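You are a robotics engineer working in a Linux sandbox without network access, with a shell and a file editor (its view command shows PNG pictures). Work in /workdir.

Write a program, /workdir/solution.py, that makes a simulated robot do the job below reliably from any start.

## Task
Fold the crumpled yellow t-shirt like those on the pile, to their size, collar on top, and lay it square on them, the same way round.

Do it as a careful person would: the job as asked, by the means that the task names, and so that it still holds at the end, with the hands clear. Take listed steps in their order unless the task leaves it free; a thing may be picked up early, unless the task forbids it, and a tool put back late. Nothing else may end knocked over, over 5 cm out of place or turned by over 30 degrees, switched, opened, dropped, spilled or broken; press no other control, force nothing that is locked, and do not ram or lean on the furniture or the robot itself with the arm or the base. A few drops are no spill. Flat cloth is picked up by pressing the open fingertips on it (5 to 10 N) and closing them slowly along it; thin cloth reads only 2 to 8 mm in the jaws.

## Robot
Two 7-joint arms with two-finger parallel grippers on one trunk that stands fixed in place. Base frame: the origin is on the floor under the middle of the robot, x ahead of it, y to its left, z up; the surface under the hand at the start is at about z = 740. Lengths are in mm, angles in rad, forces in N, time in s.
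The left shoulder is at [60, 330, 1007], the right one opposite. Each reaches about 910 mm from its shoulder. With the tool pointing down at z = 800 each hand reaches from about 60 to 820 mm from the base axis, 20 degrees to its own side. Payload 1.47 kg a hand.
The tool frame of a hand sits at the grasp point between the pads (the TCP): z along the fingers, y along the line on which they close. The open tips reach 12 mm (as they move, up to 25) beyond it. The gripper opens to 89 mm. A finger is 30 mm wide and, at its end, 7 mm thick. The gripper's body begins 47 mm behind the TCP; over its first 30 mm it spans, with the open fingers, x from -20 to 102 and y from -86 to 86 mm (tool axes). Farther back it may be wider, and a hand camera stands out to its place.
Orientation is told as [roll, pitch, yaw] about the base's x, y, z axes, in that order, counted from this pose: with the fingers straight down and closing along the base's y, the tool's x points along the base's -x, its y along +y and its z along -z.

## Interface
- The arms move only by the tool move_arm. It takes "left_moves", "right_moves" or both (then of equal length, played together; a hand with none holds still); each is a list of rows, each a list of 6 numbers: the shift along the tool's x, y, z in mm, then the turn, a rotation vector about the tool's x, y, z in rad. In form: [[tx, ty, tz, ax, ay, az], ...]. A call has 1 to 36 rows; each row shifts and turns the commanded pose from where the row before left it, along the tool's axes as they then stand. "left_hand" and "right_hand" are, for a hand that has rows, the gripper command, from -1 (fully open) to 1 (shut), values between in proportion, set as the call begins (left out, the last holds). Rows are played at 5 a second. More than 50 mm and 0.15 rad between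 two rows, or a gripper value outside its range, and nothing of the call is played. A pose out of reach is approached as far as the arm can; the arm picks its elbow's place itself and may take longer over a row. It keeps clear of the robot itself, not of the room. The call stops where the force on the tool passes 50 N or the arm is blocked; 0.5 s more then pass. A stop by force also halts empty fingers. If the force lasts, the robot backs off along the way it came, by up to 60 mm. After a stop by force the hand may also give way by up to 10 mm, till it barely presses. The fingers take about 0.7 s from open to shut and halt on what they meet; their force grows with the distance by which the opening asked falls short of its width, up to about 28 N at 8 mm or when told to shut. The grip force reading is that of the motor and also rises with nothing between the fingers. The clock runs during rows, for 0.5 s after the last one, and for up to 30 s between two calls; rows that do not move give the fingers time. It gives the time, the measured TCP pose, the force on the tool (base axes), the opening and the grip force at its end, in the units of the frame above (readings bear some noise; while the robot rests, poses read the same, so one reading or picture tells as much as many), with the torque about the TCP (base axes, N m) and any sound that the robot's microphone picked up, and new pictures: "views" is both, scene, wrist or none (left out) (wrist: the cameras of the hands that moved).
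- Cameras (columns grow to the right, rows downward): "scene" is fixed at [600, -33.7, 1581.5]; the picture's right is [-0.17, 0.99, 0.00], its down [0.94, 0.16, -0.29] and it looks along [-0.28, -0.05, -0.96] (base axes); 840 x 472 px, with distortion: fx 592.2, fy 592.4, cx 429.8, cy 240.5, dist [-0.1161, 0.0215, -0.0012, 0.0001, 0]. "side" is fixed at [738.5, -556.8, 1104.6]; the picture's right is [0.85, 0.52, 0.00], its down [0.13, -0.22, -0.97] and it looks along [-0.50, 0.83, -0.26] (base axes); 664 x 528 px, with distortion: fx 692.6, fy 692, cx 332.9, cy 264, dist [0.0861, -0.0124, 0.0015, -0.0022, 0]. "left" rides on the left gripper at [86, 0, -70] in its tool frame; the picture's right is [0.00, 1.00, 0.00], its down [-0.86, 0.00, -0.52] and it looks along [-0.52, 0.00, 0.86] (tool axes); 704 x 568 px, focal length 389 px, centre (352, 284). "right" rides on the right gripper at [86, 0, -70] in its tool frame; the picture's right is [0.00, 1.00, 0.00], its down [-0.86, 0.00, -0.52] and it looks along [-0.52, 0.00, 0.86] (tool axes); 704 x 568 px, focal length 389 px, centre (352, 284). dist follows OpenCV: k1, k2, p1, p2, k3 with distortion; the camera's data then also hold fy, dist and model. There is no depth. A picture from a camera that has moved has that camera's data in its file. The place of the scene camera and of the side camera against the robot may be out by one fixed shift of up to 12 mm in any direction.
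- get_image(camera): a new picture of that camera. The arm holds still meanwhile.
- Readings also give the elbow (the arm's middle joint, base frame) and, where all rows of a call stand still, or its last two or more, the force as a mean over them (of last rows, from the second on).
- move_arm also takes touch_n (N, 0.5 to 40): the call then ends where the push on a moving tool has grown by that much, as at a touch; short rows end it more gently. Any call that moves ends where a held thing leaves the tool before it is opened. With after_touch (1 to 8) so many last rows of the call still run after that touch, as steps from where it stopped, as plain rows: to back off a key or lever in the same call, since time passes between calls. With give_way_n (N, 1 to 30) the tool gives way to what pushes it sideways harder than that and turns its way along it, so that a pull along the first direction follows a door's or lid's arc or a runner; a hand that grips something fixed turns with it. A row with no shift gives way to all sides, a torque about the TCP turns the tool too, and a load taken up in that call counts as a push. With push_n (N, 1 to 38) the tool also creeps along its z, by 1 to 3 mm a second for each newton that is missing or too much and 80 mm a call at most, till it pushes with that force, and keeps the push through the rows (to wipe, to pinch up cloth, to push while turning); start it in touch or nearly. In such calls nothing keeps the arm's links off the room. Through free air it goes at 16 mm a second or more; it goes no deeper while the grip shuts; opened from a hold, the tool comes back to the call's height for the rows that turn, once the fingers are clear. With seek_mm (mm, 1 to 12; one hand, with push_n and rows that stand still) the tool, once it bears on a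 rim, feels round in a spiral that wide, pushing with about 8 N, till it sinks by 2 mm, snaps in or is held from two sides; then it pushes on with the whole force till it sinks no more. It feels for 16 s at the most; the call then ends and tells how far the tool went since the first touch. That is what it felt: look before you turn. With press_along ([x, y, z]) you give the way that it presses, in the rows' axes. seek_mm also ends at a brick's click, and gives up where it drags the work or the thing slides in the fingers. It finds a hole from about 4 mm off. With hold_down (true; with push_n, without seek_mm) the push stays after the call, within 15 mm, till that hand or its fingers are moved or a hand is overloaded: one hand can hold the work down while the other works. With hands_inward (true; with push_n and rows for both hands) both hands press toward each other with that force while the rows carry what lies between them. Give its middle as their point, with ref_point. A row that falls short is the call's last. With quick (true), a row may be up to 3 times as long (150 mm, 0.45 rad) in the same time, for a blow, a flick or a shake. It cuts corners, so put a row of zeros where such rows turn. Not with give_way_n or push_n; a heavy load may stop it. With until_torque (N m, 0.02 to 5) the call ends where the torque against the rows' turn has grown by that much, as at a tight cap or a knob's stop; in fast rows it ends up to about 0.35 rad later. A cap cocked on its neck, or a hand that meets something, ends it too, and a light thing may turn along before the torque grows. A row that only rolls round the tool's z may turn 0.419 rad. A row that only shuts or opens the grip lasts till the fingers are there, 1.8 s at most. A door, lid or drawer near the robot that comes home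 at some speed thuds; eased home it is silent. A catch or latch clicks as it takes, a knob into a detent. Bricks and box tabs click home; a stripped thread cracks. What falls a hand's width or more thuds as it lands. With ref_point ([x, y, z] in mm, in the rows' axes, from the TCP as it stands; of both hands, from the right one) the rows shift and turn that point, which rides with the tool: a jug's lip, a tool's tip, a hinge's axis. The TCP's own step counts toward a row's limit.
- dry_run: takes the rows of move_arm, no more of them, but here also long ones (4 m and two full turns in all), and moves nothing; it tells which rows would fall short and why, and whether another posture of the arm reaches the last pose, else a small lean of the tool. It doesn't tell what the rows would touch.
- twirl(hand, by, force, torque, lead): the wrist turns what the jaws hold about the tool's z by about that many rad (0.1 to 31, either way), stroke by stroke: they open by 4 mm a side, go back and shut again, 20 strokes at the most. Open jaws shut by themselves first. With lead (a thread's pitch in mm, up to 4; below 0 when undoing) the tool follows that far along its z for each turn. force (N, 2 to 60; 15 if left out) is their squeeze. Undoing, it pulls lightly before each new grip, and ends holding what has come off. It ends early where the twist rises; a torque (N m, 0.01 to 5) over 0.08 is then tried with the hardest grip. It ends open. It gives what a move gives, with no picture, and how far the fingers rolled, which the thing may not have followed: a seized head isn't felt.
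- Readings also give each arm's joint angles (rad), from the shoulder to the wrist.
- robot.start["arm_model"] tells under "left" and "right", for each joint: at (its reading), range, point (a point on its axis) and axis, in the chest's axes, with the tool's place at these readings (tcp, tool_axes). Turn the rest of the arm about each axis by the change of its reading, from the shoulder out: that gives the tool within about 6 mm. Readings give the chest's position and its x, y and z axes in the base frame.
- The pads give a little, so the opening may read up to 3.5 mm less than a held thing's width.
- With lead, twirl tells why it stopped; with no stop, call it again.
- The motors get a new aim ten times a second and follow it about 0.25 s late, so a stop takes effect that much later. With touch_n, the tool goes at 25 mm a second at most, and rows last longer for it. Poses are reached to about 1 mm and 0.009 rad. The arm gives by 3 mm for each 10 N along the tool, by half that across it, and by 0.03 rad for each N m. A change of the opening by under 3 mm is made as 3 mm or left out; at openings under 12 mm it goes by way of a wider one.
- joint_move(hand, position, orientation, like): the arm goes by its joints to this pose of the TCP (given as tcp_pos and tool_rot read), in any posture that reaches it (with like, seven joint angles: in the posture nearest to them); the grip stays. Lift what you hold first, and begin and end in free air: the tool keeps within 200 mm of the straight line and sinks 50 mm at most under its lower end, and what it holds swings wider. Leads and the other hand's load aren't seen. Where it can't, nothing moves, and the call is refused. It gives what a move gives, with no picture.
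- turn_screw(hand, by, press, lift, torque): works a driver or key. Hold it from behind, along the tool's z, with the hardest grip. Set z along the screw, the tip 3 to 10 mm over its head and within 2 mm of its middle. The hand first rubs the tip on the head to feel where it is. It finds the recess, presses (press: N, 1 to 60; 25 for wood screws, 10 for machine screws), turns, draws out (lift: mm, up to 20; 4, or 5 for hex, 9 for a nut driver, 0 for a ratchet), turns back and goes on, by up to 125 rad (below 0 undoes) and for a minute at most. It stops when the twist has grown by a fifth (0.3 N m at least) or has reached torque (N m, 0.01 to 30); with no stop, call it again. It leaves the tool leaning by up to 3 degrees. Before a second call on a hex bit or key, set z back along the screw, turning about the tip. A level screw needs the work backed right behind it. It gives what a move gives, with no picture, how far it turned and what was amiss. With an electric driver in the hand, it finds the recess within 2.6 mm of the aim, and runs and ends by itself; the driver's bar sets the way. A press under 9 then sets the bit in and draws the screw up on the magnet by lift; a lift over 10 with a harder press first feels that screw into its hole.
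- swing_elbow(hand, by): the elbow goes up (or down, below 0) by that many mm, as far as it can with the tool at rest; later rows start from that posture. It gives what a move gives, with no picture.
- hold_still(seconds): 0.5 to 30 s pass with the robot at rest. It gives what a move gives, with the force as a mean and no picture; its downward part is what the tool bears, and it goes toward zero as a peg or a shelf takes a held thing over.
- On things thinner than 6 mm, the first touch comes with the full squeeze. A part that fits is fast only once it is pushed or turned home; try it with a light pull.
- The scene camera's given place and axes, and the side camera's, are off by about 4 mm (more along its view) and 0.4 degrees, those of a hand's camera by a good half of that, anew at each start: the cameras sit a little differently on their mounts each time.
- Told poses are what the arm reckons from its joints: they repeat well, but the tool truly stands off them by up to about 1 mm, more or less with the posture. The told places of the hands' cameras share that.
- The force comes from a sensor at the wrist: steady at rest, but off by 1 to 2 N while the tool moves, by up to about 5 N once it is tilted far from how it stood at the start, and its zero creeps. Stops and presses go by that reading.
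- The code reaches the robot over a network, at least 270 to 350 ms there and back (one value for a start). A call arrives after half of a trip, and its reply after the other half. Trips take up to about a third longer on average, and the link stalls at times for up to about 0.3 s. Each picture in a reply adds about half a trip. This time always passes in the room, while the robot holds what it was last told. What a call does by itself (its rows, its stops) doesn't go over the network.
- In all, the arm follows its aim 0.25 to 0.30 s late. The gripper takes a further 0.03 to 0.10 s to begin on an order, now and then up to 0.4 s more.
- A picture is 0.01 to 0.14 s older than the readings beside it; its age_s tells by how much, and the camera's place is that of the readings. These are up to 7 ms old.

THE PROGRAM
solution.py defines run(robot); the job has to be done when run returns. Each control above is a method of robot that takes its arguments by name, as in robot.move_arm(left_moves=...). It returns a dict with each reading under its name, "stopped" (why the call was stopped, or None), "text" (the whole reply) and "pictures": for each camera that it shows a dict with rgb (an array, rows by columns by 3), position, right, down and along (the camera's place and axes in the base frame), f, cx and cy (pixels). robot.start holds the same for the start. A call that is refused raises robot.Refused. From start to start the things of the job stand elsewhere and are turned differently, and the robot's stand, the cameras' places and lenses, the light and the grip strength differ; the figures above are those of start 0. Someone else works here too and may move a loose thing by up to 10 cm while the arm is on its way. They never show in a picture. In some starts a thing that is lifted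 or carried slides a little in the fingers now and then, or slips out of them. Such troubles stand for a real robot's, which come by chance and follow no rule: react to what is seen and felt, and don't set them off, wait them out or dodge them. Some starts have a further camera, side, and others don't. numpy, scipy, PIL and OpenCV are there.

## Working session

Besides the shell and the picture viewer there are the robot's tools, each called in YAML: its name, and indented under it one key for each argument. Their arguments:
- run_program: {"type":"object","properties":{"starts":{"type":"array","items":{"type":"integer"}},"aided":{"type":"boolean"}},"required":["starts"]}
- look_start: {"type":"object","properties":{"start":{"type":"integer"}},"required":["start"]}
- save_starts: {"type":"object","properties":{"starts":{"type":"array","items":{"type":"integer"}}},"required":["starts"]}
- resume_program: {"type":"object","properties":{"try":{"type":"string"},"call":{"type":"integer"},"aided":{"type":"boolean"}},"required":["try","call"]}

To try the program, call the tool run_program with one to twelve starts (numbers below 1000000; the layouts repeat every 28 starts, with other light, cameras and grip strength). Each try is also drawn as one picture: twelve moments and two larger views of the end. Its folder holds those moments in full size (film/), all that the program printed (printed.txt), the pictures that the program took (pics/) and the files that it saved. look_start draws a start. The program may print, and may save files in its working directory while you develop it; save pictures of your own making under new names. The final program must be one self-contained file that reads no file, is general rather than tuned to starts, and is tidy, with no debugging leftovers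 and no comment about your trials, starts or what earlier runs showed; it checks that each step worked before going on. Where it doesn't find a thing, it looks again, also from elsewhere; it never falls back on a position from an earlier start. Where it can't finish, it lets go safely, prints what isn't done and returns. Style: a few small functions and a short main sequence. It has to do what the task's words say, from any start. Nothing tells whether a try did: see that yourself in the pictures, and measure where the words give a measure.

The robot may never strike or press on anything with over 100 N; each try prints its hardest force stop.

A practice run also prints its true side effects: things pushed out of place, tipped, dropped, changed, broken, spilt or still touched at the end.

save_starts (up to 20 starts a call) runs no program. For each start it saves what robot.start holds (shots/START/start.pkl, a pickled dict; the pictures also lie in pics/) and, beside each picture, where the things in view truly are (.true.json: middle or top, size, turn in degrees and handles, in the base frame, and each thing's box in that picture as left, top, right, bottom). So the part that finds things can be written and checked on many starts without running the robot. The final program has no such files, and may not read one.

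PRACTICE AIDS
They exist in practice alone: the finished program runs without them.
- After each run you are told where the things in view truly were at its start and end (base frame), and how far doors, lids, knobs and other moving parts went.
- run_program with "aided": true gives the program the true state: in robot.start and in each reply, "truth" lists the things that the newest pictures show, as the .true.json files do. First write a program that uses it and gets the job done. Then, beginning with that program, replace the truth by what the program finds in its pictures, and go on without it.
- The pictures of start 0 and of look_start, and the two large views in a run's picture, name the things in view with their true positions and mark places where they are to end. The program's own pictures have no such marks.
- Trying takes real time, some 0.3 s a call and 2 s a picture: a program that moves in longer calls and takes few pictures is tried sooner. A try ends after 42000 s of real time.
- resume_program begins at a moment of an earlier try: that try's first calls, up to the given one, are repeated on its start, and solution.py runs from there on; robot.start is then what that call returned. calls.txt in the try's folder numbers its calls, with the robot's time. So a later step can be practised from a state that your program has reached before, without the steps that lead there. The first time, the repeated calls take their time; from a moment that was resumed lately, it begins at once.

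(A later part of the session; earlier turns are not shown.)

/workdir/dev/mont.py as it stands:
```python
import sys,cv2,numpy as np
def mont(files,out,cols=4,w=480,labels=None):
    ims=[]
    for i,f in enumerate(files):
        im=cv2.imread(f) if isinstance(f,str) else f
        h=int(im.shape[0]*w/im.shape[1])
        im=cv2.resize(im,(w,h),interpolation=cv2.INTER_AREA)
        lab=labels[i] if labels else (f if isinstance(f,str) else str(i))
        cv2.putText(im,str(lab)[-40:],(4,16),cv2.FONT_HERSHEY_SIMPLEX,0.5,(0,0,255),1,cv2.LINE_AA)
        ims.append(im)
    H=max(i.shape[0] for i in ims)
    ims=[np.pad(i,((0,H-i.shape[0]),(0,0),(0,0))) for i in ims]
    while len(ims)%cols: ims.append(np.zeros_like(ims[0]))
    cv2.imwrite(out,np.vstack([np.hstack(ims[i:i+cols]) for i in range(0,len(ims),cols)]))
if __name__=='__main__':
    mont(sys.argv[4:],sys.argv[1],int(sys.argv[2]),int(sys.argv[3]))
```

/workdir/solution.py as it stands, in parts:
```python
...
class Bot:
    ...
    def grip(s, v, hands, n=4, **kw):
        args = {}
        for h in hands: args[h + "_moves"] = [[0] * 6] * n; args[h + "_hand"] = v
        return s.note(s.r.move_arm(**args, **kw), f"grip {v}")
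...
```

```bash
cd /workdir; ls -la --time-style=full-iso runs runs/*/printed.txt runs/*/solution.py; grep -v truth runs/*start0/printed.txt | tail -75 | grep -v joints | cut -c30-170
```

```text
-rw-r--r-- 1 agent agent  6083 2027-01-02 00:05:34.030497755 +0000 runs/003_start0/printed.txt
-rw-r--r-- 1 agent agent  4040 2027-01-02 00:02:37.782396030 +0000 runs/003_start0/solution.py
-rw-r--r-- 1 agent agent 25237 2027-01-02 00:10:36.916170904 +0000 runs/004_start0/printed.txt
-rw-r--r-- 1 agent agent  5155 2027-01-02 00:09:41.082285755 +0000 runs/004_start0/solution.py
-rw-r--r-- 1 agent agent  7555 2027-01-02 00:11:49.678515714 +0000 runs/004_start1/printed.txt
-rw-r--r-- 1 agent agent  5155 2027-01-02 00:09:40.149203314 +0000 runs/004_start1/solution.py
-rw-r--r-- 1 agent agent  6598 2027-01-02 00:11:54.298515934 +0000 runs/004_start12/printed.txt
-rw-r--r-- 1 agent agent  5155 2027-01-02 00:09:41.304685366 +0000 runs/004_start12/solution.py
-rw-r--r-- 1 agent agent  7089 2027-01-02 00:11:36.082515064 +0000 runs/004_start5/printed.txt
-rw-r--r-- 1 agent agent  5155 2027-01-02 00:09:42.177963698 +0000 runs/004_start5/solution.py

runs:
total 28
drwxr-xr-x 7 agent agent 4096 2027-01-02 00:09:42.170509618 +0000 .
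drwxr-xr-x 7 agent agent 4096 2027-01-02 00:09:29.154867392 +0000 ..
drwxr-xr-x 4 agent agent 4096 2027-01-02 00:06:10.126499481 +0000 003_start0
drwxr-xr-x 4 agent agent 4096 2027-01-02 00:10:42.774512515 +0000 004_start0
drwxr-xr-x 4 agent agent 4096 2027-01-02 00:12:25.542517428 +0000 004_start1
drwxr-xr-x 4 agent agent 4096 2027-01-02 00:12:25.422517422 +0000 004_start12
drwxr-xr-x 4 agent agent 4096 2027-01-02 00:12:08.702516623 +0000 004_start5
1] look t=2.2 real=2 stop=None | l [420.0, 200.5, 1250.1] [-0.002, 0.398, 0.005] F[-0.4, 0.2, -0.1] o88.9 g0.0 | r [419.4, -249.1, 1250.6] [-
2] above t=5.5 real=5 stop=None | l [568.8, 20.0, 899.9] [0.002, 0.004, -0.004] F[0.4, -0.1, 0.0] o88.9 g0.1 | r [421.2, -350.4, 1198.9] [0.0
3] down t=7.5 real=16 stop=None | l [568.9, 20.4, 789.8] [0.002, -0.002, -0.001] F[0.0, 0.0, 0.9] o88.9 g0.1 | r [420.9, -350.9, 1199.1] [0.0
4] grip 1 t=11.4 real=82 stop=None | l [570.0, 19.7, 789.9] [0.0, -0.003, -0.001] F[-0.2, -0.5, 2.0] o9.6 g27.9 | r [420.9, -350.9, 1199.1] [
5] lift t=13.5 real=115 stop=None | l [569.4, 20.6, 999.5] [0.0, -0.002, 0.001] F[0.0, -0.1, -1.1] o9.1 g27.1 | r [420.9, -350.9, 1199.1] [0.
6] lift t=17.0 real=161 stop=None | l [503.9, 47.9, 1378.3] [0.002, -0.569, -0.003] F[-0.1, 0.1, -0.6] o9.1 g27.5 | r [420.9, -350.9, 1199.0]
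1] above t=2.2 real=2 stop=None | l [329.1, 279.7, 800.3] [0.0, 0.0, 0.0] F[0.0, 0.1, -0.2] o88.9 g0.0 | r [360.5, -151.5, 1095.5] [0.002, 0.
2] open -1 t=4.1 real=3 stop=None | l [330.4, 280.3, 774.8] [0.0, 0.0, 0.0] F[0.0, 0.0, 0.0] o88.9 g0.0 | r [360.6, -151.4, 1095.5] [0.002, 0
3] touch t=7.8 real=6 stop=stopped in row 14 (left hand): the force on the tool changed by as much as was asked; the commanded pose now lies 
4] hold t=9.5 real=7 stop=None | l [330.9, 280.4, 752.4] [0.0, 0.0, 0.0] F[-0.1, -0.1, 0.0] o88.9 g0.1 | r [360.6, -151.5, 1095.5] [0.002, 0.
5] open -0.6 t=11.4 real=8 stop=None | l [329.7, 279.6, 774.9] [0.0, 0.0, 0.0] F[-0.1, 0.0, 0.1] o70.7 g0.0 | r [360.5, -151.5, 1095.5] [0.00
6] touch t=14.5 real=10 stop=stopped in row 11 (left hand): the force on the tool changed by as much as was asked; the commanded pose now lie
7] hold t=15.9 real=12 stop=None | l [329.8, 279.2, 758.6] [0.0, 0.0, -0.002] F[0.1, 0.1, 0.5] o70.7 g0.0 | r [360.5, -151.5, 1095.5] [0.002,
8] open -0.3 t=17.8 real=13 stop=None | l [330.4, 280.7, 774.6] [0.0, 0.0, -0.002] F[-0.2, 0.2, 0.0] o58.0 g0.1 | r [360.6, -151.5, 1095.5] [
9] touch t=20.5 real=15 stop=stopped in row 9 (left hand): the force on the tool changed by as much as was asked; the commanded pose now lies
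10] hold t=22.1 real=16 stop=None | l [329.5, 280.4, 761.4] [0.0, 0.0, 0.009] F[0.2, -0.1, 0.5] o58.5 g0.0 | r [360.6, -151.5, 1095.5] [0.002
11] open 0 t=23.9 real=18 stop=None | l [330.2, 280.8, 774.8] [0.0, 0.0, 0.0] F[-0.3, 0.1, -0.1] o44.5 g0.0 | r [360.6, -151.6, 1095.5] [0.00
12] touch t=26.4 real=19 stop=stopped in row 8 (left hand): the force on the tool changed by as much as was asked; the commanded pose now lie
13] hold t=27.9 real=21 stop=None | l [330.7, 279.8, 763.7] [0.0, 0.0, 0.0] F[-0.1, -0.1, 0.0] o44.5 g0.1 | r [360.6, -151.5, 1095.5] [0.002,
14] open 0.2 t=29.8 real=22 stop=None | l [330.0, 280.4, 774.8] [0.0, 0.0, 0.0] F[0.2, -0.1, -0.2] o35.6 g0.0 | r [360.6, -151.6, 1095.5] [0.
15] touch t=32.1 real=24 stop=stopped in row 8 (left hand): the force on the tool changed by as much as was asked; the commanded pose now lie
16] hold t=33.6 real=25 stop=None | l [330.1, 279.9, 764.6] [0.0, 0.0, 0.0] F[0.1, 0.2, 0.1] o35.6 g0.0 | r [360.6, -151.5, 1095.5] [0.002, 0
17] open 0.4 t=35.5 real=26 stop=None | l [329.9, 280.7, 774.7] [0.0, 0.0, 0.0] F[-0.2, -0.1, -0.4] o26.8 g0.1 | r [360.6, -151.6, 1095.5] [0
18] touch t=37.8 real=28 stop=stopped in row 7 (left hand): the force on the tool changed by as much as was asked; the commanded pose now lie
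19] hold t=39.3 real=29 stop=None | l [329.2, 280.3, 765.3] [0.0, 0.0, 0.0] F[-0.1, 0.1, 0.0] o26.8 g0.0 | r [360.6, -151.5, 1095.5] [0.002, 
20] open 0.6 t=41.3 real=31 stop=None | l [330.9, 280.4, 775.1] [0.0, 0.0, 0.0] F[-0.2, 0.1, -0.2] o17.7 g0.1 | r [360.6, -151.5, 1095.5] [0.
21] touch t=43.5 real=32 stop=stopped in row 7 (left hand): the force on the tool changed by as much as was asked; the commanded pose now lie
22] hold t=45.0 real=34 stop=None | l [330.3, 279.9, 765.3] [0.0, 0.0, 0.0] F[-0.1, 0.0, 0.2] o17.9 g0.0 | r [360.6, -151.5, 1095.5] [0.002, 
23] open 0.8 t=46.9 real=35 stop=None | l [329.9, 279.9, 775.0] [0.0, 0.0, 0.0] F[-0.2, 0.0, 0.0] o9.6 g0.1 | r [360.6, -151.6, 1095.5] [0.00
24] touch t=49.2 real=37 stop=stopped in row 7 (left hand): the force on the tool changed by as much as was asked; the commanded pose now lie
25] hold t=50.6 real=38 stop=None | l [329.5, 280.2, 765.2] [0.0, 0.0, 0.0] F[-0.3, -0.2, -0.2] o9.6 g0.0 | r [360.6, -151.5, 1095.5] [0.002,
26] open 1 t=52.6 real=39 stop=None | l [330.4, 280.4, 774.7] [0.0, 0.0, 0.0] F[-0.1, 0.0, -0.2] o0.0 g22.9 | r [360.6, -151.6, 1095.5] [0.00
27] touch t=55.0 real=41 stop=stopped in row 8 (left hand): the force on the tool changed by as much as was asked; the commanded pose now lie
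28] hold t=56.5 real=42 stop=None | l [329.7, 280.0, 764.3] [0.0, 0.0, 0.0] F[-0.2, -0.2, -0.1] o0.0 g22.4 | r [360.6, -151.5, 1095.5] [0.002
29]  t=58.2 real=44 stop=None | l [330.8, 280.4, 775.4] [0.0, 0.0, -0.002] F[-0.1, -0.2, -0.2] o43.9 g0.0 | r [360.6, -151.6, 1095.5] [0.002,
30]  t=59.5 real=45 stop=None | l [329.7, 280.0, 765.8] [0.0, 0.002, -0.002] F[0.0, -0.2, -0.2] o43.9 g0.0 | r [360.5, -151.5, 1095.5] [0.002
31] grip 0 t=61.4 real=46 stop=None | l [330.0, 279.7, 763.7] [0.0, 0.0, -0.002] F[-0.3, 1.4, 5.2] o44.5 g1.2 | r [360.5, -151.6, 1095.5] [0.
32] grip 1 t=62.8 real=47 stop=stopped in row 1 (left hand): the force on the tool passed its limit at 50 N (the readings are from after the 
33]  t=64.5 real=48 stop=None | l [330.7, 279.2, 775.3] [0.0, -0.002, -0.002] F[-0.1, 0.0, 0.0] o88.9 g0.0 | r [360.6, -151.5, 1095.5] [0.002
34] grip -1 t=66.5 real=50 stop=None | l [330.9, 279.9, 761.5] [0.0, -0.002, -0.002] F[-0.2, -0.1, -0.1] o88.9 g0.1 | r [360.6, -151.5, 1095.
35] grip 1 t=69.6 real=52 stop=None | l [330.3, 279.4, 764.3] [-0.002, 0.0, -0.005] F[-3.4, -2.7, 7.8] o0.0 g23.0 | r [360.4, -151.7, 1095.5]
36]  t=72.1 real=54 stop=None | l [331.0, 280.5, 898.7] [0.003, -0.002, 0.002] F[0.0, -0.1, -0.5] o88.9 g0.0 | r [360.5, -151.6, 1095.5] [0.0
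```

```bash
cd /workdir && grep -E '^\[(3|31|32|35)\]' runs/004_start0/printed.txt | sed 's/| r .*//' ; for s in 1 5 12; do grep -E '^\[' runs/004_start$s/printed.txt | sed 's/| r .*//'; done; ls runs/004_start1/pics | grep png; python3 dev/mont.py /tmp/b.png 3 640 runs/004_start1/pics/00[1-9]*_{left,side,scene}.png runs/004_start5/pics/00[1-9]*_side.png runs/004_start12/pics/00[1-9]*_side.png
```

```text
[3] touch t=7.8 real=6 stop=stopped in row 14 (left hand): the force on the tool changed by as much as was asked; the commanded pose now lies on the row's line, as far along as the tool got | l [331.0, 280.4, 752.4] [0.0, 0.0, 0.0] F[0.1, 0.0, 0.1] o88.9 g0.0 
[31] grip 0 t=61.4 real=46 stop=None | l [330.0, 279.7, 763.7] [0.0, 0.0, -0.002] F[-0.3, 1.4, 5.2] o44.5 g1.2 
[32] grip 1 t=62.8 real=47 stop=stopped in row 1 (left hand): the force on the tool passed its limit at 50 N (the readings are from after the stop); the commanded pose is now the measured one | l [329.8, 280.3, 764.7] [0.0, 0.0, -0.002] F[0.0, 0.0, -0.2] o0.0 g21.4 
[35] grip 1 t=69.6 real=52 stop=None | l [330.3, 279.4, 764.3] [-0.002, 0.0, -0.005] F[-3.4, -2.7, 7.8] o0.0 g23.0 
[1]  t=1.8 real=2 stop=None | l [392.7, 194.1, 899.6] [0.004, 0.002, 0.002] F[0.1, -0.1, 0.0] o88.8 g0.1 
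[2]  t=5.7 real=7 stop=None | l [453.8, 191.4, 790.5] [-0.004, 0.007, 1.716] F[0.3, -0.5, -0.1] o44.4 g0.1 
[3]  t=7.2 real=11 stop=None | l [451.9, 194.6, 768.1] [0.003, -0.004, 1.714] F[-0.1, 0.3, 0.0] o44.4 g0.0 
[4] grip 0 t=8.7 real=21 stop=None | l [452.6, 193.2, 765.5] [0.007, -0.004, 1.711] F[-1.3, 0.8, 9.1] o45.3 g2.0 
[5] grip 1 t=10.8 real=42 stop=None | l [452.6, 192.6, 766.8] [0.003, -0.002, 1.71] F[-1.6, 0.0, 7.9] o3.3 g27.4 
[6] lift t=15.5 real=94 stop=None | l [479.3, 193.5, 1397.3] [0.009, -1.105, -0.004] F[0.2, -0.4, -0.2] o3.3 g27.9 
[7]  t=18.2 real=121 stop=None | l [479.1, 193.9, 1397.0] [0.005, -1.105, 0.0] F[-0.1, 0.2, -0.1] o3.3 g27.7 
[1]  t=1.8 real=2 stop=None | l [440.5, 294.6, 900.2] [0.0, 0.002, -0.002] F[-0.6, -0.5, 0.5] o88.8 g0.0 
[2]  t=5.2 real=9 stop=None | l [500.7, 293.2, 789.7] [0.0, -0.005, 1.539] F[-0.2, -0.1, 0.4] o44.0 g0.2 
[3]  t=6.4 real=12 stop=None | l [500.5, 294.6, 767.8] [0.0, 0.005, 1.538] F[-0.5, -0.4, 0.0] o44.0 g0.3 
[4] grip 0 t=7.9 real=24 stop=None | l [501.0, 294.4, 766.2] [0.002, 0.005, 1.538] F[-1.7, -0.2, 8.5] o44.8 g1.8 
[5] grip 1 t=10.0 real=45 stop=None | l [501.4, 294.6, 767.5] [-0.004, 0.007, 1.538] F[-1.4, -0.1, 6.8] o3.2 g28.0 
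[6] lift t=14.4 real=93 stop=None | l [480.2, 292.4, 1396.4] [0.01, -1.094, -0.007] F[0.0, -0.5, -1.2] o3.2 g27.6 
[7]  t=15.7 real=107 stop=None | l [479.4, 293.4, 1397.0] [0.007, -1.097, -0.005] F[-0.1, -0.1, -0.4] o3.2 g28.2 
[1]  t=1.7 real=2 stop=None | l [402.9, 176.3, 900.2] [0.002, 0.0, -0.002] F[-0.2, 0.4, 0.2] o88.8 g0.2 
[2]  t=5.5 real=7 stop=None | l [464.9, 175.7, 788.9] [0.0, 0.003, 1.731] F[-0.3, -0.3, 0.2] o44.8 g0.0 
[3]  t=6.9 real=11 stop=None | l [462.9, 176.9, 768.6] [0.0, 0.004, 1.73] F[-0.2, 0.0, 0.2] o44.8 g0.1 
[4] grip 0 t=8.3 real=24 stop=None | l [464.2, 176.6, 765.0] [0.004, 0.002, 1.728] F[-2.0, 1.1, 8.9] o45.6 g1.9 
[5] grip 1 t=10.6 real=49 stop=None | l [465.1, 175.8, 766.5] [-0.002, 0.002, 1.726] F[-0.6, -0.2, 8.8] o3.2 g24.4 
[6] lift t=15.2 real=101 stop=None | l [479.7, 176.2, 1395.5] [-0.007, -1.099, 0.012] F[0.2, 0.3, -0.1] o3.2 g23.9 
[7]  t=17.9 real=126 stop=None | l [479.4, 176.3, 1395.8] [-0.009, -1.101, 0.014] F[-0.2, 0.6, -0.2] o3.2 g23.5 
000_left.png
000_right.png
000_scene.png
000_side.png
001_left.png
002_left.png
009_right.png
009_scene.png
010_side.png[ WARN:0@0.038] global loadsave.cpp:275 findDecoder imread_('runs/004_start1/pics/00[1-9]*_side.png'): can't open/read file: check file path/integrity
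Traceback (most recent call last):
  File "/workdir/dev/mont.py", line 16, in <module>
    mont(sys.argv[4:],sys.argv[1],int(sys.argv[2]),int(sys.argv[3]))
    ~~~~^^^^^^^^^^^^^^^^^^^^^^^^^^^^^^^^^^^^^^^^^^^^^^^^^^^^^^^^^^^^
  File "/workdir/dev/mont.py", line 6, in mont
    h=int(im.shape[0]*w/im.shape[1])
          ^^^^^^^^
AttributeError: 'NoneType' object has no attribute 'shape'
```

View /tmp/b.png

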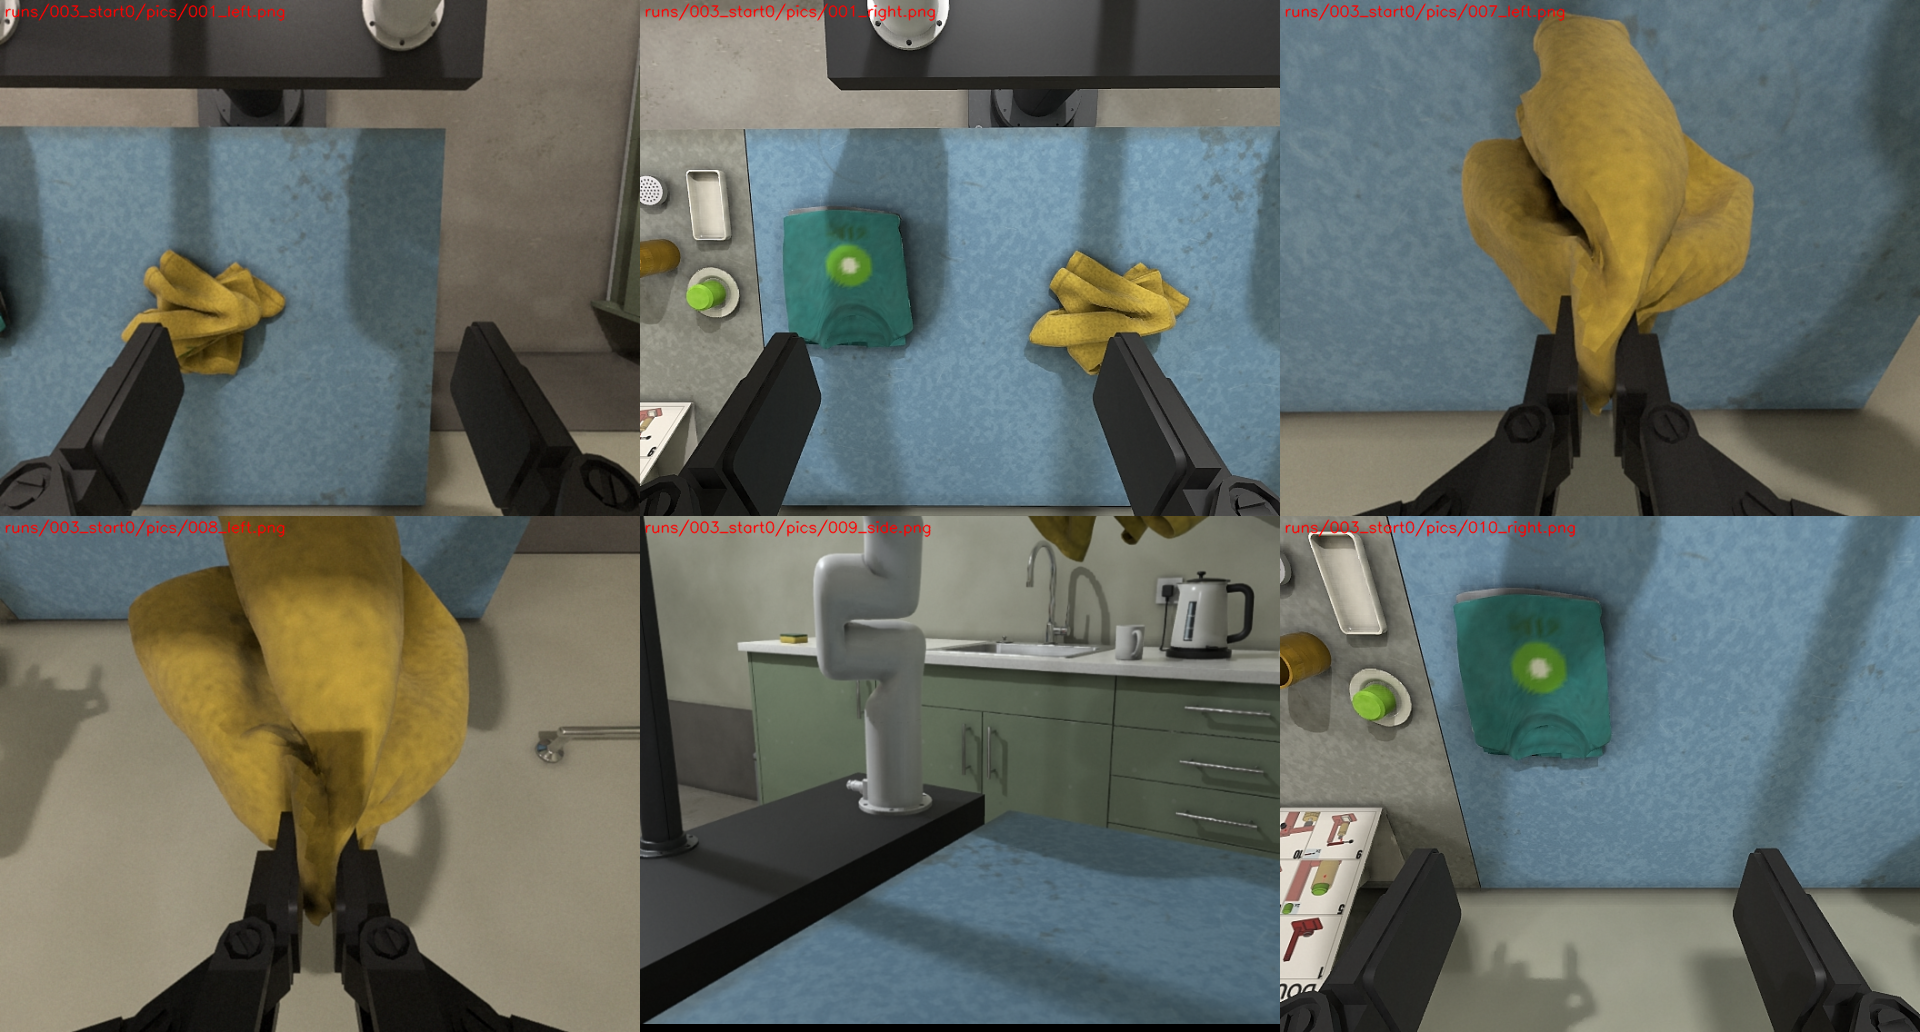

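```bash
cd /workdir && python3 dev/mont.py /tmp/b.png 3 560 runs/004_start1/pics/{001_left,002_left,010_side}.png runs/004_start{5,12}/pics/010_side.png runs/004_start12/pics/009_scene.png
```

```text
(no output)
```

View /tmp/b.png

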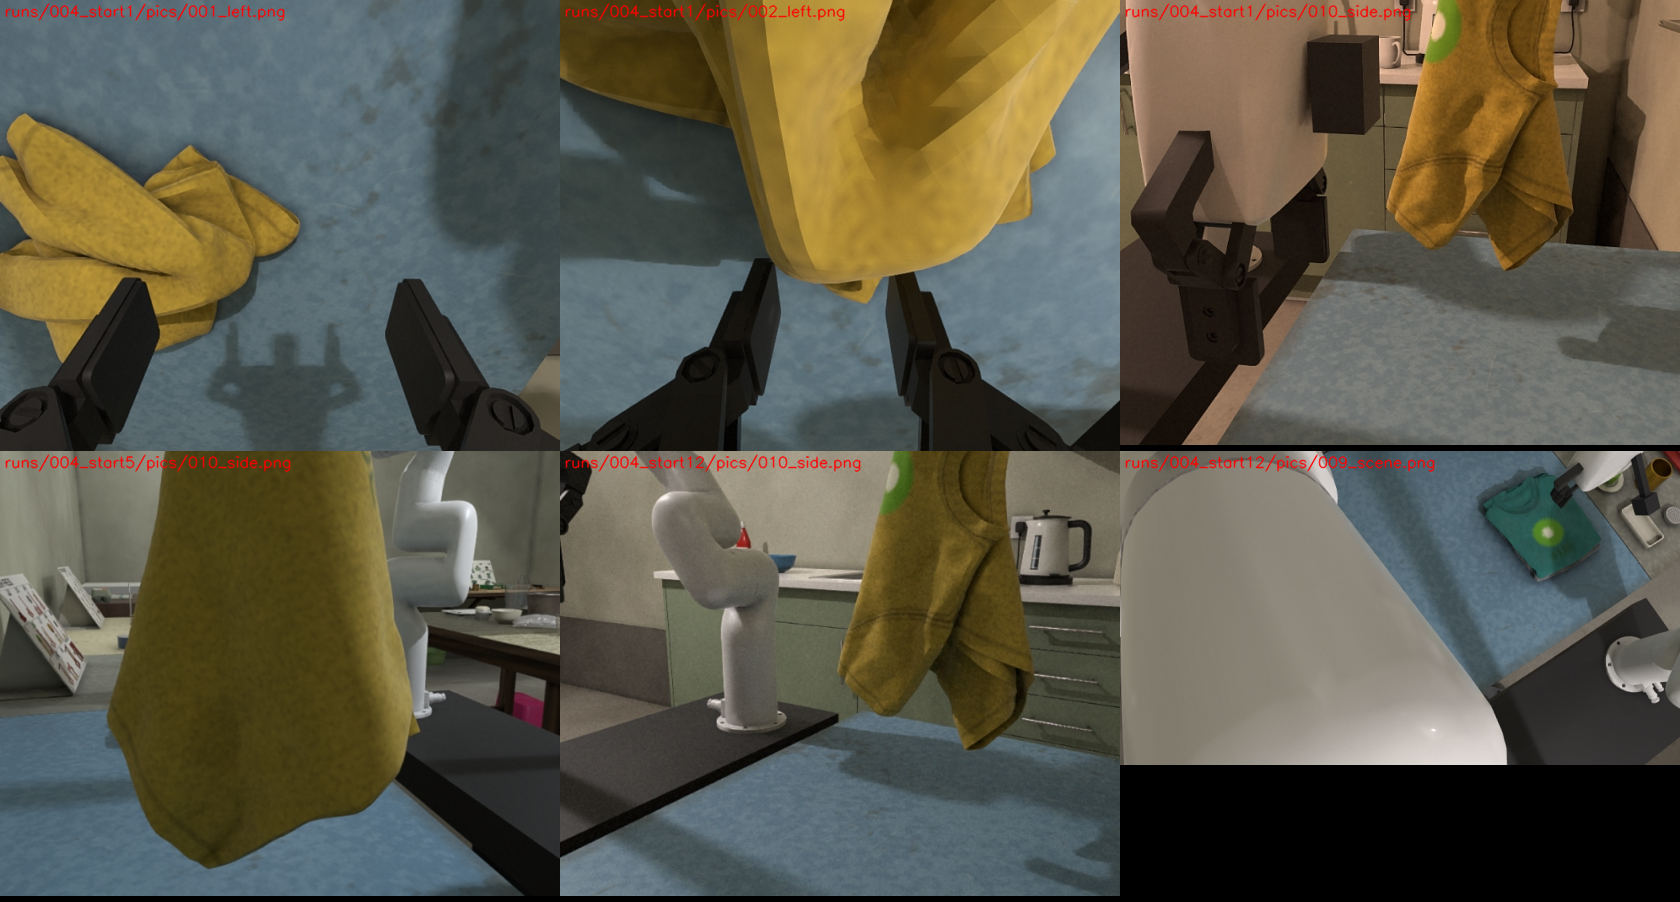

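```bash
cd /workdir
cat > dev/lib1.py <<'E'
import time, pickle, json
import numpy as np, cv2
from scipy.spatial.transform import Rotation as Rot

HANDS = ("left", "right")
SIDE = {"left": 1, "right": -1}
DOWN = np.diag([-1.0, 1.0, -1.0])
TABLE = 740.0
TIP = 25.0
LOG = open('log.txt', 'a')
def log(*a): print(*a, file=LOG, flush=True)

def frame(pose):
    """pose = tip x,y,z, heading, lean, roll -> TCP, R"""
    x, y, z, head, lean, roll = pose
    R = Rot.from_euler("ZYX", [head, -lean, roll]).as_matrix() @ np.diag([1.0, -1.0, -1.0])
    return np.array([x, y, z]) - TIP * R[:, 2], R

def P(x, y, z, head=0.0, lean=0.0, roll=0.0):
    return np.array([x, y, z, head, lean, roll], float)

def slack(h, pose):
    p, R = frame(pose); z = R[:, 2]
    d = p - 247 * z - np.array([60, 330 * SIDE[h], 1007.0])
    a = d @ z; r = np.linalg.norm(d - a * z)
    return 649 - np.hypot(a, r - 76)

def fit(h, pose, margin=25, most=1.2):
    pose = pose.copy()
    while slack(h, pose) < margin and pose[4] < most: pose[4] += 0.02
    return pose

def grip_value(mm): return float(np.clip(1 - 2 * mm / 89, -1, 1))

class Bot:
    def __init__(s, robot):
        s.r = robot; s.last = dict(robot.start); s.t0 = time.time(); s.n = 0; s.k = 0
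        s.pose = {}; s.truth = {}
        s.take(robot.start)
        for h in HANDS:
            s.pose[h] = P(0, 0, 0, -np.pi * SIDE[h] if robot.start['t'] == 0 else 0); s.sync(h)
    def take(s, rep):
        for t in rep.get('truth') or []: s.truth[t['name'].replace('folded ', '').split()[0]] = t
    def sync(s, h):
        R = Rot.from_euler("xyz", s.last[h + "_tool_rot"]).as_matrix() @ DOWN
        head, pitch, roll = Rot.from_matrix(R @ np.diag([1.0, -1.0, -1.0])).as_euler("ZYX")
        head += 2 * np.pi * np.round((s.pose[h][3] - head) / (2 * np.pi))
        s.pose[h] = P(*(np.array(s.last[h + "_tcp_pos"]) + TIP * R[:, 2]), head, -pitch, roll)
    def note(s, rep, what="", hands=HANDS):
        s.last.update(rep); s.n += 1; L = s.last; s.take(rep)
        log(f"[{s.n}] {what} t={L['t']} real={time.time()-s.t0:.0f}",
            *[f"| {h[0]} {np.round(s.pose[h][:3]).astype(int).tolist()} {np.round(s.pose[h][3:],2).tolist()} F{L[h+'_ft_force']} o{L[h+'_opening']}" for h in hands])
        extra = [l for l in rep.get('text', '').split('\n') if not l.startswith(('left_', 'right_', 't:', 'chest')) and 'joints allow' not in l and 'so far' not in l]
        if extra: log('      !', ' / '.join(extra)[:400])
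        y = s.truth.get('yellow')
        if y: log('      truth', np.array(y['own_corners']).astype(int).tolist(), 'neck', np.array(y['neck']).astype(int).tolist(), 'top', y['top_z'], 'open', y['lies_open'])
        return rep
    def go(s, left=None, right=None, step=48, turn=0.14, grip=None, rest=0, what="", **kw):
        goals = {h: np.atleast_2d(g) for h, g in (("left", left), ("right", right)) if g is not None}
        paths = {h: [s.pose[h]] for h in goals}
        N = len(next(iter(goals.values())))
        steps = np.broadcast_to(step, N)
        for i in range(N):
            n = 1
            for h in goals:
                d = goals[h][i] - paths[h][-1]; ang = np.abs(d[3:]).sum() if np.count_nonzero(np.abs(d[3:]) > 1e-3) > 2 else np.linalg.norm(d[3:])
                n = max(n, int(np.ceil((np.linalg.norm(d[:3]) + TIP * np.linalg.norm(d[4:])) / steps[i])), int(np.ceil(ang / turn)))
            for h in goals: paths[h] += list(np.linspace(paths[h][-1], goals[h][i], n + 1)[1:])
        for h in goals: paths[h] += [paths[h][-1]] * rest
        N = len(next(iter(paths.values()))) - 1; views = kw.pop('views', None)
        for a in range(0, N, 36):
            args = {}
            for h in goals:
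                fr = [frame(q) for q in paths[h][a:a + 37]]
                args[h + "_moves"] = [[*map(float, R.T @ (q - p)), *map(float, Rot.from_matrix(R.T @ Q).as_rotvec())] for (p, R), (q, Q) in zip(fr, fr[1:])]
                g = grip.get(h) if isinstance(grip, dict) else grip
                if g is not None: args[h + "_hand"] = grip_value(g)
                s.pose[h] = paths[h][min(a + 36, N)].copy()
            if views and a + 36 >= N: args['views'] = views
            rep = s.r.move_arm(**args, **kw); s.last.update(rep)
            for h in goals:
                if rep["stopped"] or 'push_n' in kw or np.linalg.norm(frame(s.pose[h])[0] - rep[h + "_tcp_pos"]) > 6: s.sync(h)
            s.note(rep, what, goals)
            if rep["stopped"]: break
        return rep
    def still(s, hands, n=2, **kw):
        return s.go(**{h: s.pose[h] for h in hands}, rest=n - 1, **kw)
    def save(s, rep, name):
        s.k += 1
        pickle.dump(dict(pictures=rep['pictures'], truth=s.truth, call=s.n, pose=s.pose), open(f'v{s.k:02d}_{name}.pkl', 'wb'))

def view_pose(h, target, yc):
    """camera looks at the work area from its own side"""
    s = SIDE[h]
    for lean in np.arange(0.3, 1.25, 0.05):
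        tilt = lean - 0.33
        cam = np.array([target[0], target[1] + s * (170 + 590 * np.tan(tilt)), 1330])
        pose = P(0, 0, 0, -s * np.pi / 2, lean); p, R = frame(pose)
        pose[:3] = cam - (p + R @ [86, 0, -70])
        if slack(h, pose) > 25: break
    return pose

def look(b, c, name, hands=HANDS):
    rep = b.go(**{h: view_pose(h, c, c[1]) for h in hands}, grip=89, views='both', what='look ' + name)
    b.save(rep, name); return rep

def wrap(a, lo=-np.pi / 2): return (a - lo) % np.pi + lo

def pinch(b, pts, width=40):
    """pts: hand -> (xy, direction of the ridge)"""
    pose = {}
    for h, (xy, ang) in pts.items():
        rad = np.arctan2(xy[1] - 330 * SIDE[h], xy[0] - 60)
        q = P(xy[0], xy[1], TABLE + 5, wrap(ang, rad - np.pi / 2))
        if slack(h, q) < 25:
            q[3] = rad + np.clip(q[3] - rad, -0.6, 0.6); q = fit(h, q)
        q[2] += 15 * np.sin(q[4]); pose[h] = q
    b.go(**{h: [q + [0, 0, 70, 0, 0, 0], q] for h, q in pose.items()}, grip=width, what='to pinch')
    b.still(pts, 3, push_n=6, what='press')
    b.still(pts, 2, push_n=6, grip=0, what='shut')

def release(b, hands, width=30):
    b.still(hands, 2, grip=width, what='open')
    b.go(**{h: b.pose[h] + [0, 0, 90, 0, 0, 0] for h in hands}, what='up')
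E
cat > dev/mk.sh <<'E'
#!/bin/bash
cat /workdir/dev/lib1.py "$@" > /workdir/solution.py
E
cat > dev/e3.py <<'E'
def corner(b, i, inset=20):
    t = b.truth['yellow']; p = np.array(t['own_corners'][i][:2]); d = p - t['centre'][:2]; d /= np.linalg.norm(d)
    return p - inset * d, np.arctan2(d[1], d[0])

def pair(b, i, j):
    a, c = corner(b, i), corner(b, j)
    if a[0][1] < c[0][1]: a, c = c, a
    pinch(b, {'left': a, 'right': c})

def spread(b, near, yc, width, drop, away):
    x0, x1 = (near + 60, near + 50 + drop) if away else (near + 560, near + 540 - drop)
    z = TABLE + drop + 50
    b.go(**{h: [b.pose[h] + [0, 0, 100, 0, 0, 0], fit(h, P(near + 280, yc + SIDE[h] * (width / 2 - 25), z, 0, 0.5))] for h in HANDS}, what='lift')
    b.go(**{h: b.pose[h] + [0, SIDE[h] * 40, 0, 0, 0, 0] for h in HANDS}, step=5, touch_n=3.5, what='stretch')
    w = b.pose['left'][1] - b.pose['right'][1] - 6
    log('width', w)
    s = 1 if away else -1
    def at(h, x, z): return fit(h, P(x, yc + SIDE[h] * w / 2, z, 0, 0.3))
    b.go(**{h: at(h, x0, z) for h in HANDS}, rest=3, what='back'); b.save(b.r.get_image(camera='side'), 'hang')
    b.go(**{h: [at(h, x0 + s * 60, TABLE + drop - 30), at(h, x0 + s * drop * 0.6, TABLE + drop * 0.3), at(h, x1, TABLE + 25)] for h in HANDS}, step=40, what='lay')
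    release(b, HANDS)

def drag(b, h, near, yc, length=600):
    s = SIDE[h]; x = near + 260
    b.go(**{h: [b.pose[h] + [0, 0, 100, 0, 0, 0], P(x, yc - s * 220, TABLE + length + 20, -s * 0.8, 1.1), P(x, yc - s * 150, TABLE + length - 60, -s * 0.8, 1.0), P(x, yc + s * 150, TABLE + 200, -s * 0.8, 0.5), P(x, yc + s * 330, TABLE + 60, -s * 0.8, 0.3)]}, what='drag')

def run(robot):
    b = Bot(robot)
    V = {238.6: (1, 491, -338), 224.1: (2, 491, -338), 296.2: (3, 441, -338), 100.0: (4, 541, -488), 161.6: (5, 491, -438), 141.2: (6, 491, -438)}
    v, px, py = V[robot.start['left_tcp_pos'][1]]
    near, yc = px - 251, py + 440
    c = (near + 300, yc)
    look(b, c, 'start')
    b.go(right=P(near + 150, yc - 420, 1050, 0, 0.3))
    pinch(b, {'left': corner(b, 3, 18)})
    drag(b, 'left', near, yc)
    look(b, c, 'tail', ['right'])
    if v in (1, 5):
        pinch(b, {'right': corner(b, 2)})
        spread(b, near, yc, 500, 420, v == 5); look(b, c, 'sleeves')
        pair(b, 0, 1); spread(b, near, yc, 300, 470, v == 1); look(b, c, 'hem')
    if v in (2, 6):
        pinch(b, {'right': corner(b, 1)})
        spread(b, near, yc, 550, 400, v == 6); look(b, c, 'diag')
        pair(b, 2, 3); spread(b, near, yc, 500, 420, False); look(b, c, 'sleeves')
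    if v == 3:
        pinch(b, {'right': corner(b, 1)})
        release(b, ['left']); b.go(left=P(near + 150, yc + 420, 1050, 0, 0.3))
        drag(b, 'right', near, yc); look(b, c, 'tail2', ['left'])
        pinch(b, {'left': corner(b, 0)})
        spread(b, near, yc, 300, 470, True); look(b, c, 'hem')
    if v == 4:
        pinch(b, {'right': corner(b, 0)})
        spread(b, near, yc, 390, 450, False); look(b, c, 'side')
E
dev/mk.sh dev/e3.py; python3 -c "
exec(open('solution.py').read())
for h in HANDS:
  for c in [(540,0),(490,350),(690,150),(540,-200)]:
    q=view_pose(h,c,0); print(h,c,q.round(2),slack(h,q))
print(frame(P(0,0,0,0,0.5)))
"; rm -f log.txt
```

```text
left (540, 0) [ 5.40000e+02  2.06380e+02  1.21383e+03 -1.57000e+00  3.00000e-01
  0.00000e+00] 34.218857076834865
left (490, 350) [ 4.90000e+02  1.16196e+03  1.21542e+03 -1.57000e+00  1.20000e+00
  0.00000e+00] -532.4439268018104
left (690, 150) [ 6.90000e+02  9.61960e+02  1.21542e+03 -1.57000e+00  1.20000e+00
  0.00000e+00] -439.61152278089503
left (540, -200) [ 5.40000e+02  5.35800e+01  1.20901e+03 -1.57000e+00  4.00000e-01
  0.00000e+00] 31.574945439325234
right (540, 0) [ 5.40000e+02 -2.06380e+02  1.21383e+03  1.57000e+00  3.00000e-01
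  0.00000e+00] 34.218857076834865
right (490, 350) [4.90000e+02 7.27400e+01 1.20705e+03 1.57000e+00 4.50000e-01 0.00000e+00] 36.6217389648657
right (690, 150) [ 6.90000e+02 -6.61960e+02  1.21542e+03  1.57000e+00  1.20000e+00
  0.00000e+00] -213.13546074462977
right (540, -200) [ 5.40000e+02 -1.01196e+03  1.21542e+03  1.57000e+00  1.20000e+00
  0.00000e+00] -415.0145779102388
(array([-11.98563847,   0.        ,  21.93956405]), array([[ 0.87758256,  0.        ,  0.47942554],
       [ 0.        , -1.        ,  0.        ],
       [ 0.47942554,  0.        , -0.87758256]]))
```

```bash
cd /workdir && python3 - <<'E'
s=open('dev/lib1.py').read()
a=s.index('def view_pose'); b=s.index('def look')
s=s[:a]+'''def view_pose(h, target, yc=0):
    """camera looks at the work area from its own side"""
    s = SIDE[h]
    aim = np.array([target[0], target[1] + s * 150, TABLE]); home = np.array([400, s * 250, 1200])
    for k in np.arange(0, 1, 0.04):
        cam = (1 - k) * (aim + [0, 0, 590]) + k * home
        turn = Rot.align_vectors([aim - cam], [[0, 0, -1]])[0].as_matrix()
        R = turn @ frame(P(0, 0, 0, -s * np.pi / 2, 0.33))[1]
        head, pitch, roll = Rot.from_matrix(R @ np.diag([1.0, -1.0, -1.0])).as_euler("ZYX")
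        pose = P(*(cam - R @ [86, 0, -70 - TIP]), head, -pitch, roll)
        if slack(h, pose) > 25: break
    return pose

'''+s[b:]
open('dev/lib1.py','w').write(s)
E
dev/mk.sh dev/e3.py; python3 -c "
exec(open('solution.py').read())
np.set_printoptions(suppress=True)
for h in HANDS:
  for c in [(540,0),(490,350),(690,150),(540,-200)]:
    q=view_pose(h,c,0); print(h,c,q.round(2),slack(h,q))
"; rm -f log.txt
```

```text
left (540, 0) [ 540.    200.58 1212.26   -1.57    0.33    0.  ] 37.892136523701424
left (490, 350) [ 478.53  518.7  1195.33   -1.58    0.26    0.03] 33.95966169753899
left (690, 150) [ 625.79  339.5  1178.41   -1.62    0.3     0.15] 26.43933025544311
left (540, -200) [ 531.09   19.66 1199.89   -1.58    0.37    0.02] 35.10403557754694
right (540, 0) [ 540.   -200.58 1212.26    1.57    0.33   -0.  ] 37.892136523701424
right (490, 350) [ 481.45  106.66 1192.46    1.58    0.42   -0.02] 35.5475807731483
right (690, 150) [ 626.21 -105.57 1171.73    1.63    0.45   -0.16] 43.17980668499263
right (540, -200) [ 531.07 -394.2  1202.59    1.58    0.32   -0.02] 33.24890709874785
```

run_program:
  starts: [0,1,4,5,8,12]
  aided: true

```text
start 0: the program ran to its end; ended at 92 s after 29 calls; force stops 0; side effects: none; picture: runs/005_start0/film.png
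truly, at the start (base frame, mm): yellow t-shirt middle [562.0, -3.0, 766.0], its own corners (two of the hem, then the upper outer ends) [[510.0, -34.0, 746.0], [530.0, 16.0, 742.0], [576.0, -35.0, 741.0], [540.0, 141.0, 747.0]], the middle of its top edge [596.0, 40.0, 742.0], 20% lying open
truly, at the end (base frame, mm): yellow t-shirt middle [528.0, 38.0, 748.0], its own corners (two of the hem, then the upper outer ends) [[284.0, 150.0, 745.0], [282.0, -113.0, 742.0], [599.0, -123.0, 741.0], [633.0, 205.0, 741.0]], the middle of its top edge [725.0, 47.0, 742.0], 80% lying open

start 1: the program ran to its end; ended at 94 s after 29 calls; force stops 0; side effects: none; picture: runs/005_start1/film.png
truly, at the start (base frame, mm): yellow t-shirt middle [471.0, 67.0, 766.0], its own corners (two of the hem, then the upper outer ends) [[419.0, 37.0, 746.0], [439.0, 87.0, 742.0], [485.0, 35.0, 741.0], [450.0, 211.0, 747.0]], the middle of its top edge [506.0, 110.0, 742.0], 20% lying open; folded teal t-shirt middle [491.0, -338.0, 771.0], turned -89.0 degrees; folded grey t-shirt middle [489.0, -346.0, 750.0], turned -91.0 degrees
truly, at the end (base frame, mm): yellow t-shirt middle [637.0, 256.0, 759.0], its own corners (two of the hem, then the upper outer ends) [[779.0, 265.0, 755.0], [600.0, 239.0, 742.0], [726.0, 342.0, 744.0], [408.0, 196.0, 750.0]], the middle of its top edge [637.0, 321.0, 795.0], 26% lying open

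start 4: the program ran to its end; ended at 60 s after 18 calls; force stops 0; side effects: none; picture: runs/005_start4/film.png
truly, at the start (base frame, mm): yellow t-shirt middle [522.0, -3.0, 766.0], its own corners (two of the hem, then the upper outer ends) [[470.0, -31.0, 746.0], [492.0, 18.0, 742.0], [535.0, -35.0, 741.0], [507.0, 143.0, 747.0]], the middle of its top edge [559.0, 40.0, 742.0], 20% lying open; folded teal t-shirt middle [541.0, -488.0, 771.0], turned -89.0 degrees; folded grey t-shirt middle [539.0, -496.0, 750.0], turned -91.0 degrees
truly, at the end (base frame, mm): yellow t-shirt middle [450.0, -131.0, 751.0], its own corners (two of the hem, then the upper outer ends) [[379.0, -213.0, 758.0], [487.0, -224.0, 749.0], [577.0, -287.0, 741.0], [370.0, 135.0, 756.0]], the middle of its top edge [575.0, -30.0, 745.0], 51% lying open

start 5: the program ran to its end; ended at 84 s after 29 calls; force stops 0; side effects: none; picture: runs/005_start5/film.png
truly, at the start (base frame, mm): yellow t-shirt middle [496.0, 166.0, 766.0], its own corners (two of the hem, then the upper outer ends) [[440.0, 145.0, 746.0], [469.0, 191.0, 742.0], [505.0, 132.0, 741.0], [501.0, 312.0, 747.0]], the middle of its top edge [538.0, 202.0, 742.0], 20% lying open; folded teal t-shirt middle [491.0, -338.0, 771.0], turned -89.0 degrees; folded grey t-shirt middle [489.0, -346.0, 750.0], turned -91.0 degrees
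truly, at the end (base frame, mm): yellow t-shirt middle [401.0, 67.0, 756.0], its own corners (two of the hem, then the upper outer ends) [[604.0, 64.0, 751.0], [337.0, -129.0, 742.0], [352.0, -163.0, 765.0], [387.0, 359.0, 749.0]], the middle of its top edge [448.0, 97.0, 762.0], 42% lying open

start 8: the program ran to its end; ended at 83 s after 29 calls; force stops 0; side effects: none; picture: runs/005_start8/film.png
truly, at the start (base frame, mm): yellow t-shirt middle [483.0, -25.0, 766.0], its own corners (two of the hem, then the upper outer ends) [[427.0, -44.0, 746.0], [456.0, 0.0, 742.0], [491.0, -59.0, 741.0], [492.0, 120.0, 747.0]], the middle of its top edge [526.0, 10.0, 742.0], 20% lying open; folded teal t-shirt middle [491.0, -438.0, 771.0], turned -89.0 degrees; folded grey t-shirt middle [489.0, -446.0, 750.0], turned -91.0 degrees
truly, at the end (base frame, mm): yellow t-shirt middle [462.0, -19.0, 746.0], its own corners (two of the hem, then the upper outer ends) [[676.0, 148.0, 742.0], [685.0, -184.0, 745.0], [347.0, -243.0, 750.0], [363.0, 251.0, 749.0]], the middle of its top edge [464.0, -12.0, 742.0], 69% lying open

start 12: the program ran to its end; ended at 80 s after 26 calls; force stops 0; side effects: none; picture: runs/005_start12/film.png
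truly, at the start (base frame, mm): yellow t-shirt middle [484.0, 50.0, 766.0], its own corners (two of the hem, then the upper outer ends) [[433.0, 19.0, 746.0], [452.0, 69.0, 742.0], [499.0, 18.0, 741.0], [461.0, 194.0, 747.0]], the middle of its top edge [518.0, 94.0, 742.0], 20% lying open; folded teal t-shirt middle [441.0, -338.0, 771.0], turned -89.0 degrees
truly, at the end (base frame, mm): yellow t-shirt middle [588.0, 152.0, 755.0], its own corners (two of the hem, then the upper outer ends) [[524.0, 79.0, 770.0], [748.0, -58.0, 760.0], [530.0, 118.0, 741.0], [454.0, 255.0, 771.0]], the middle of its top edge [491.0, 233.0, 751.0], 47% lying open
```

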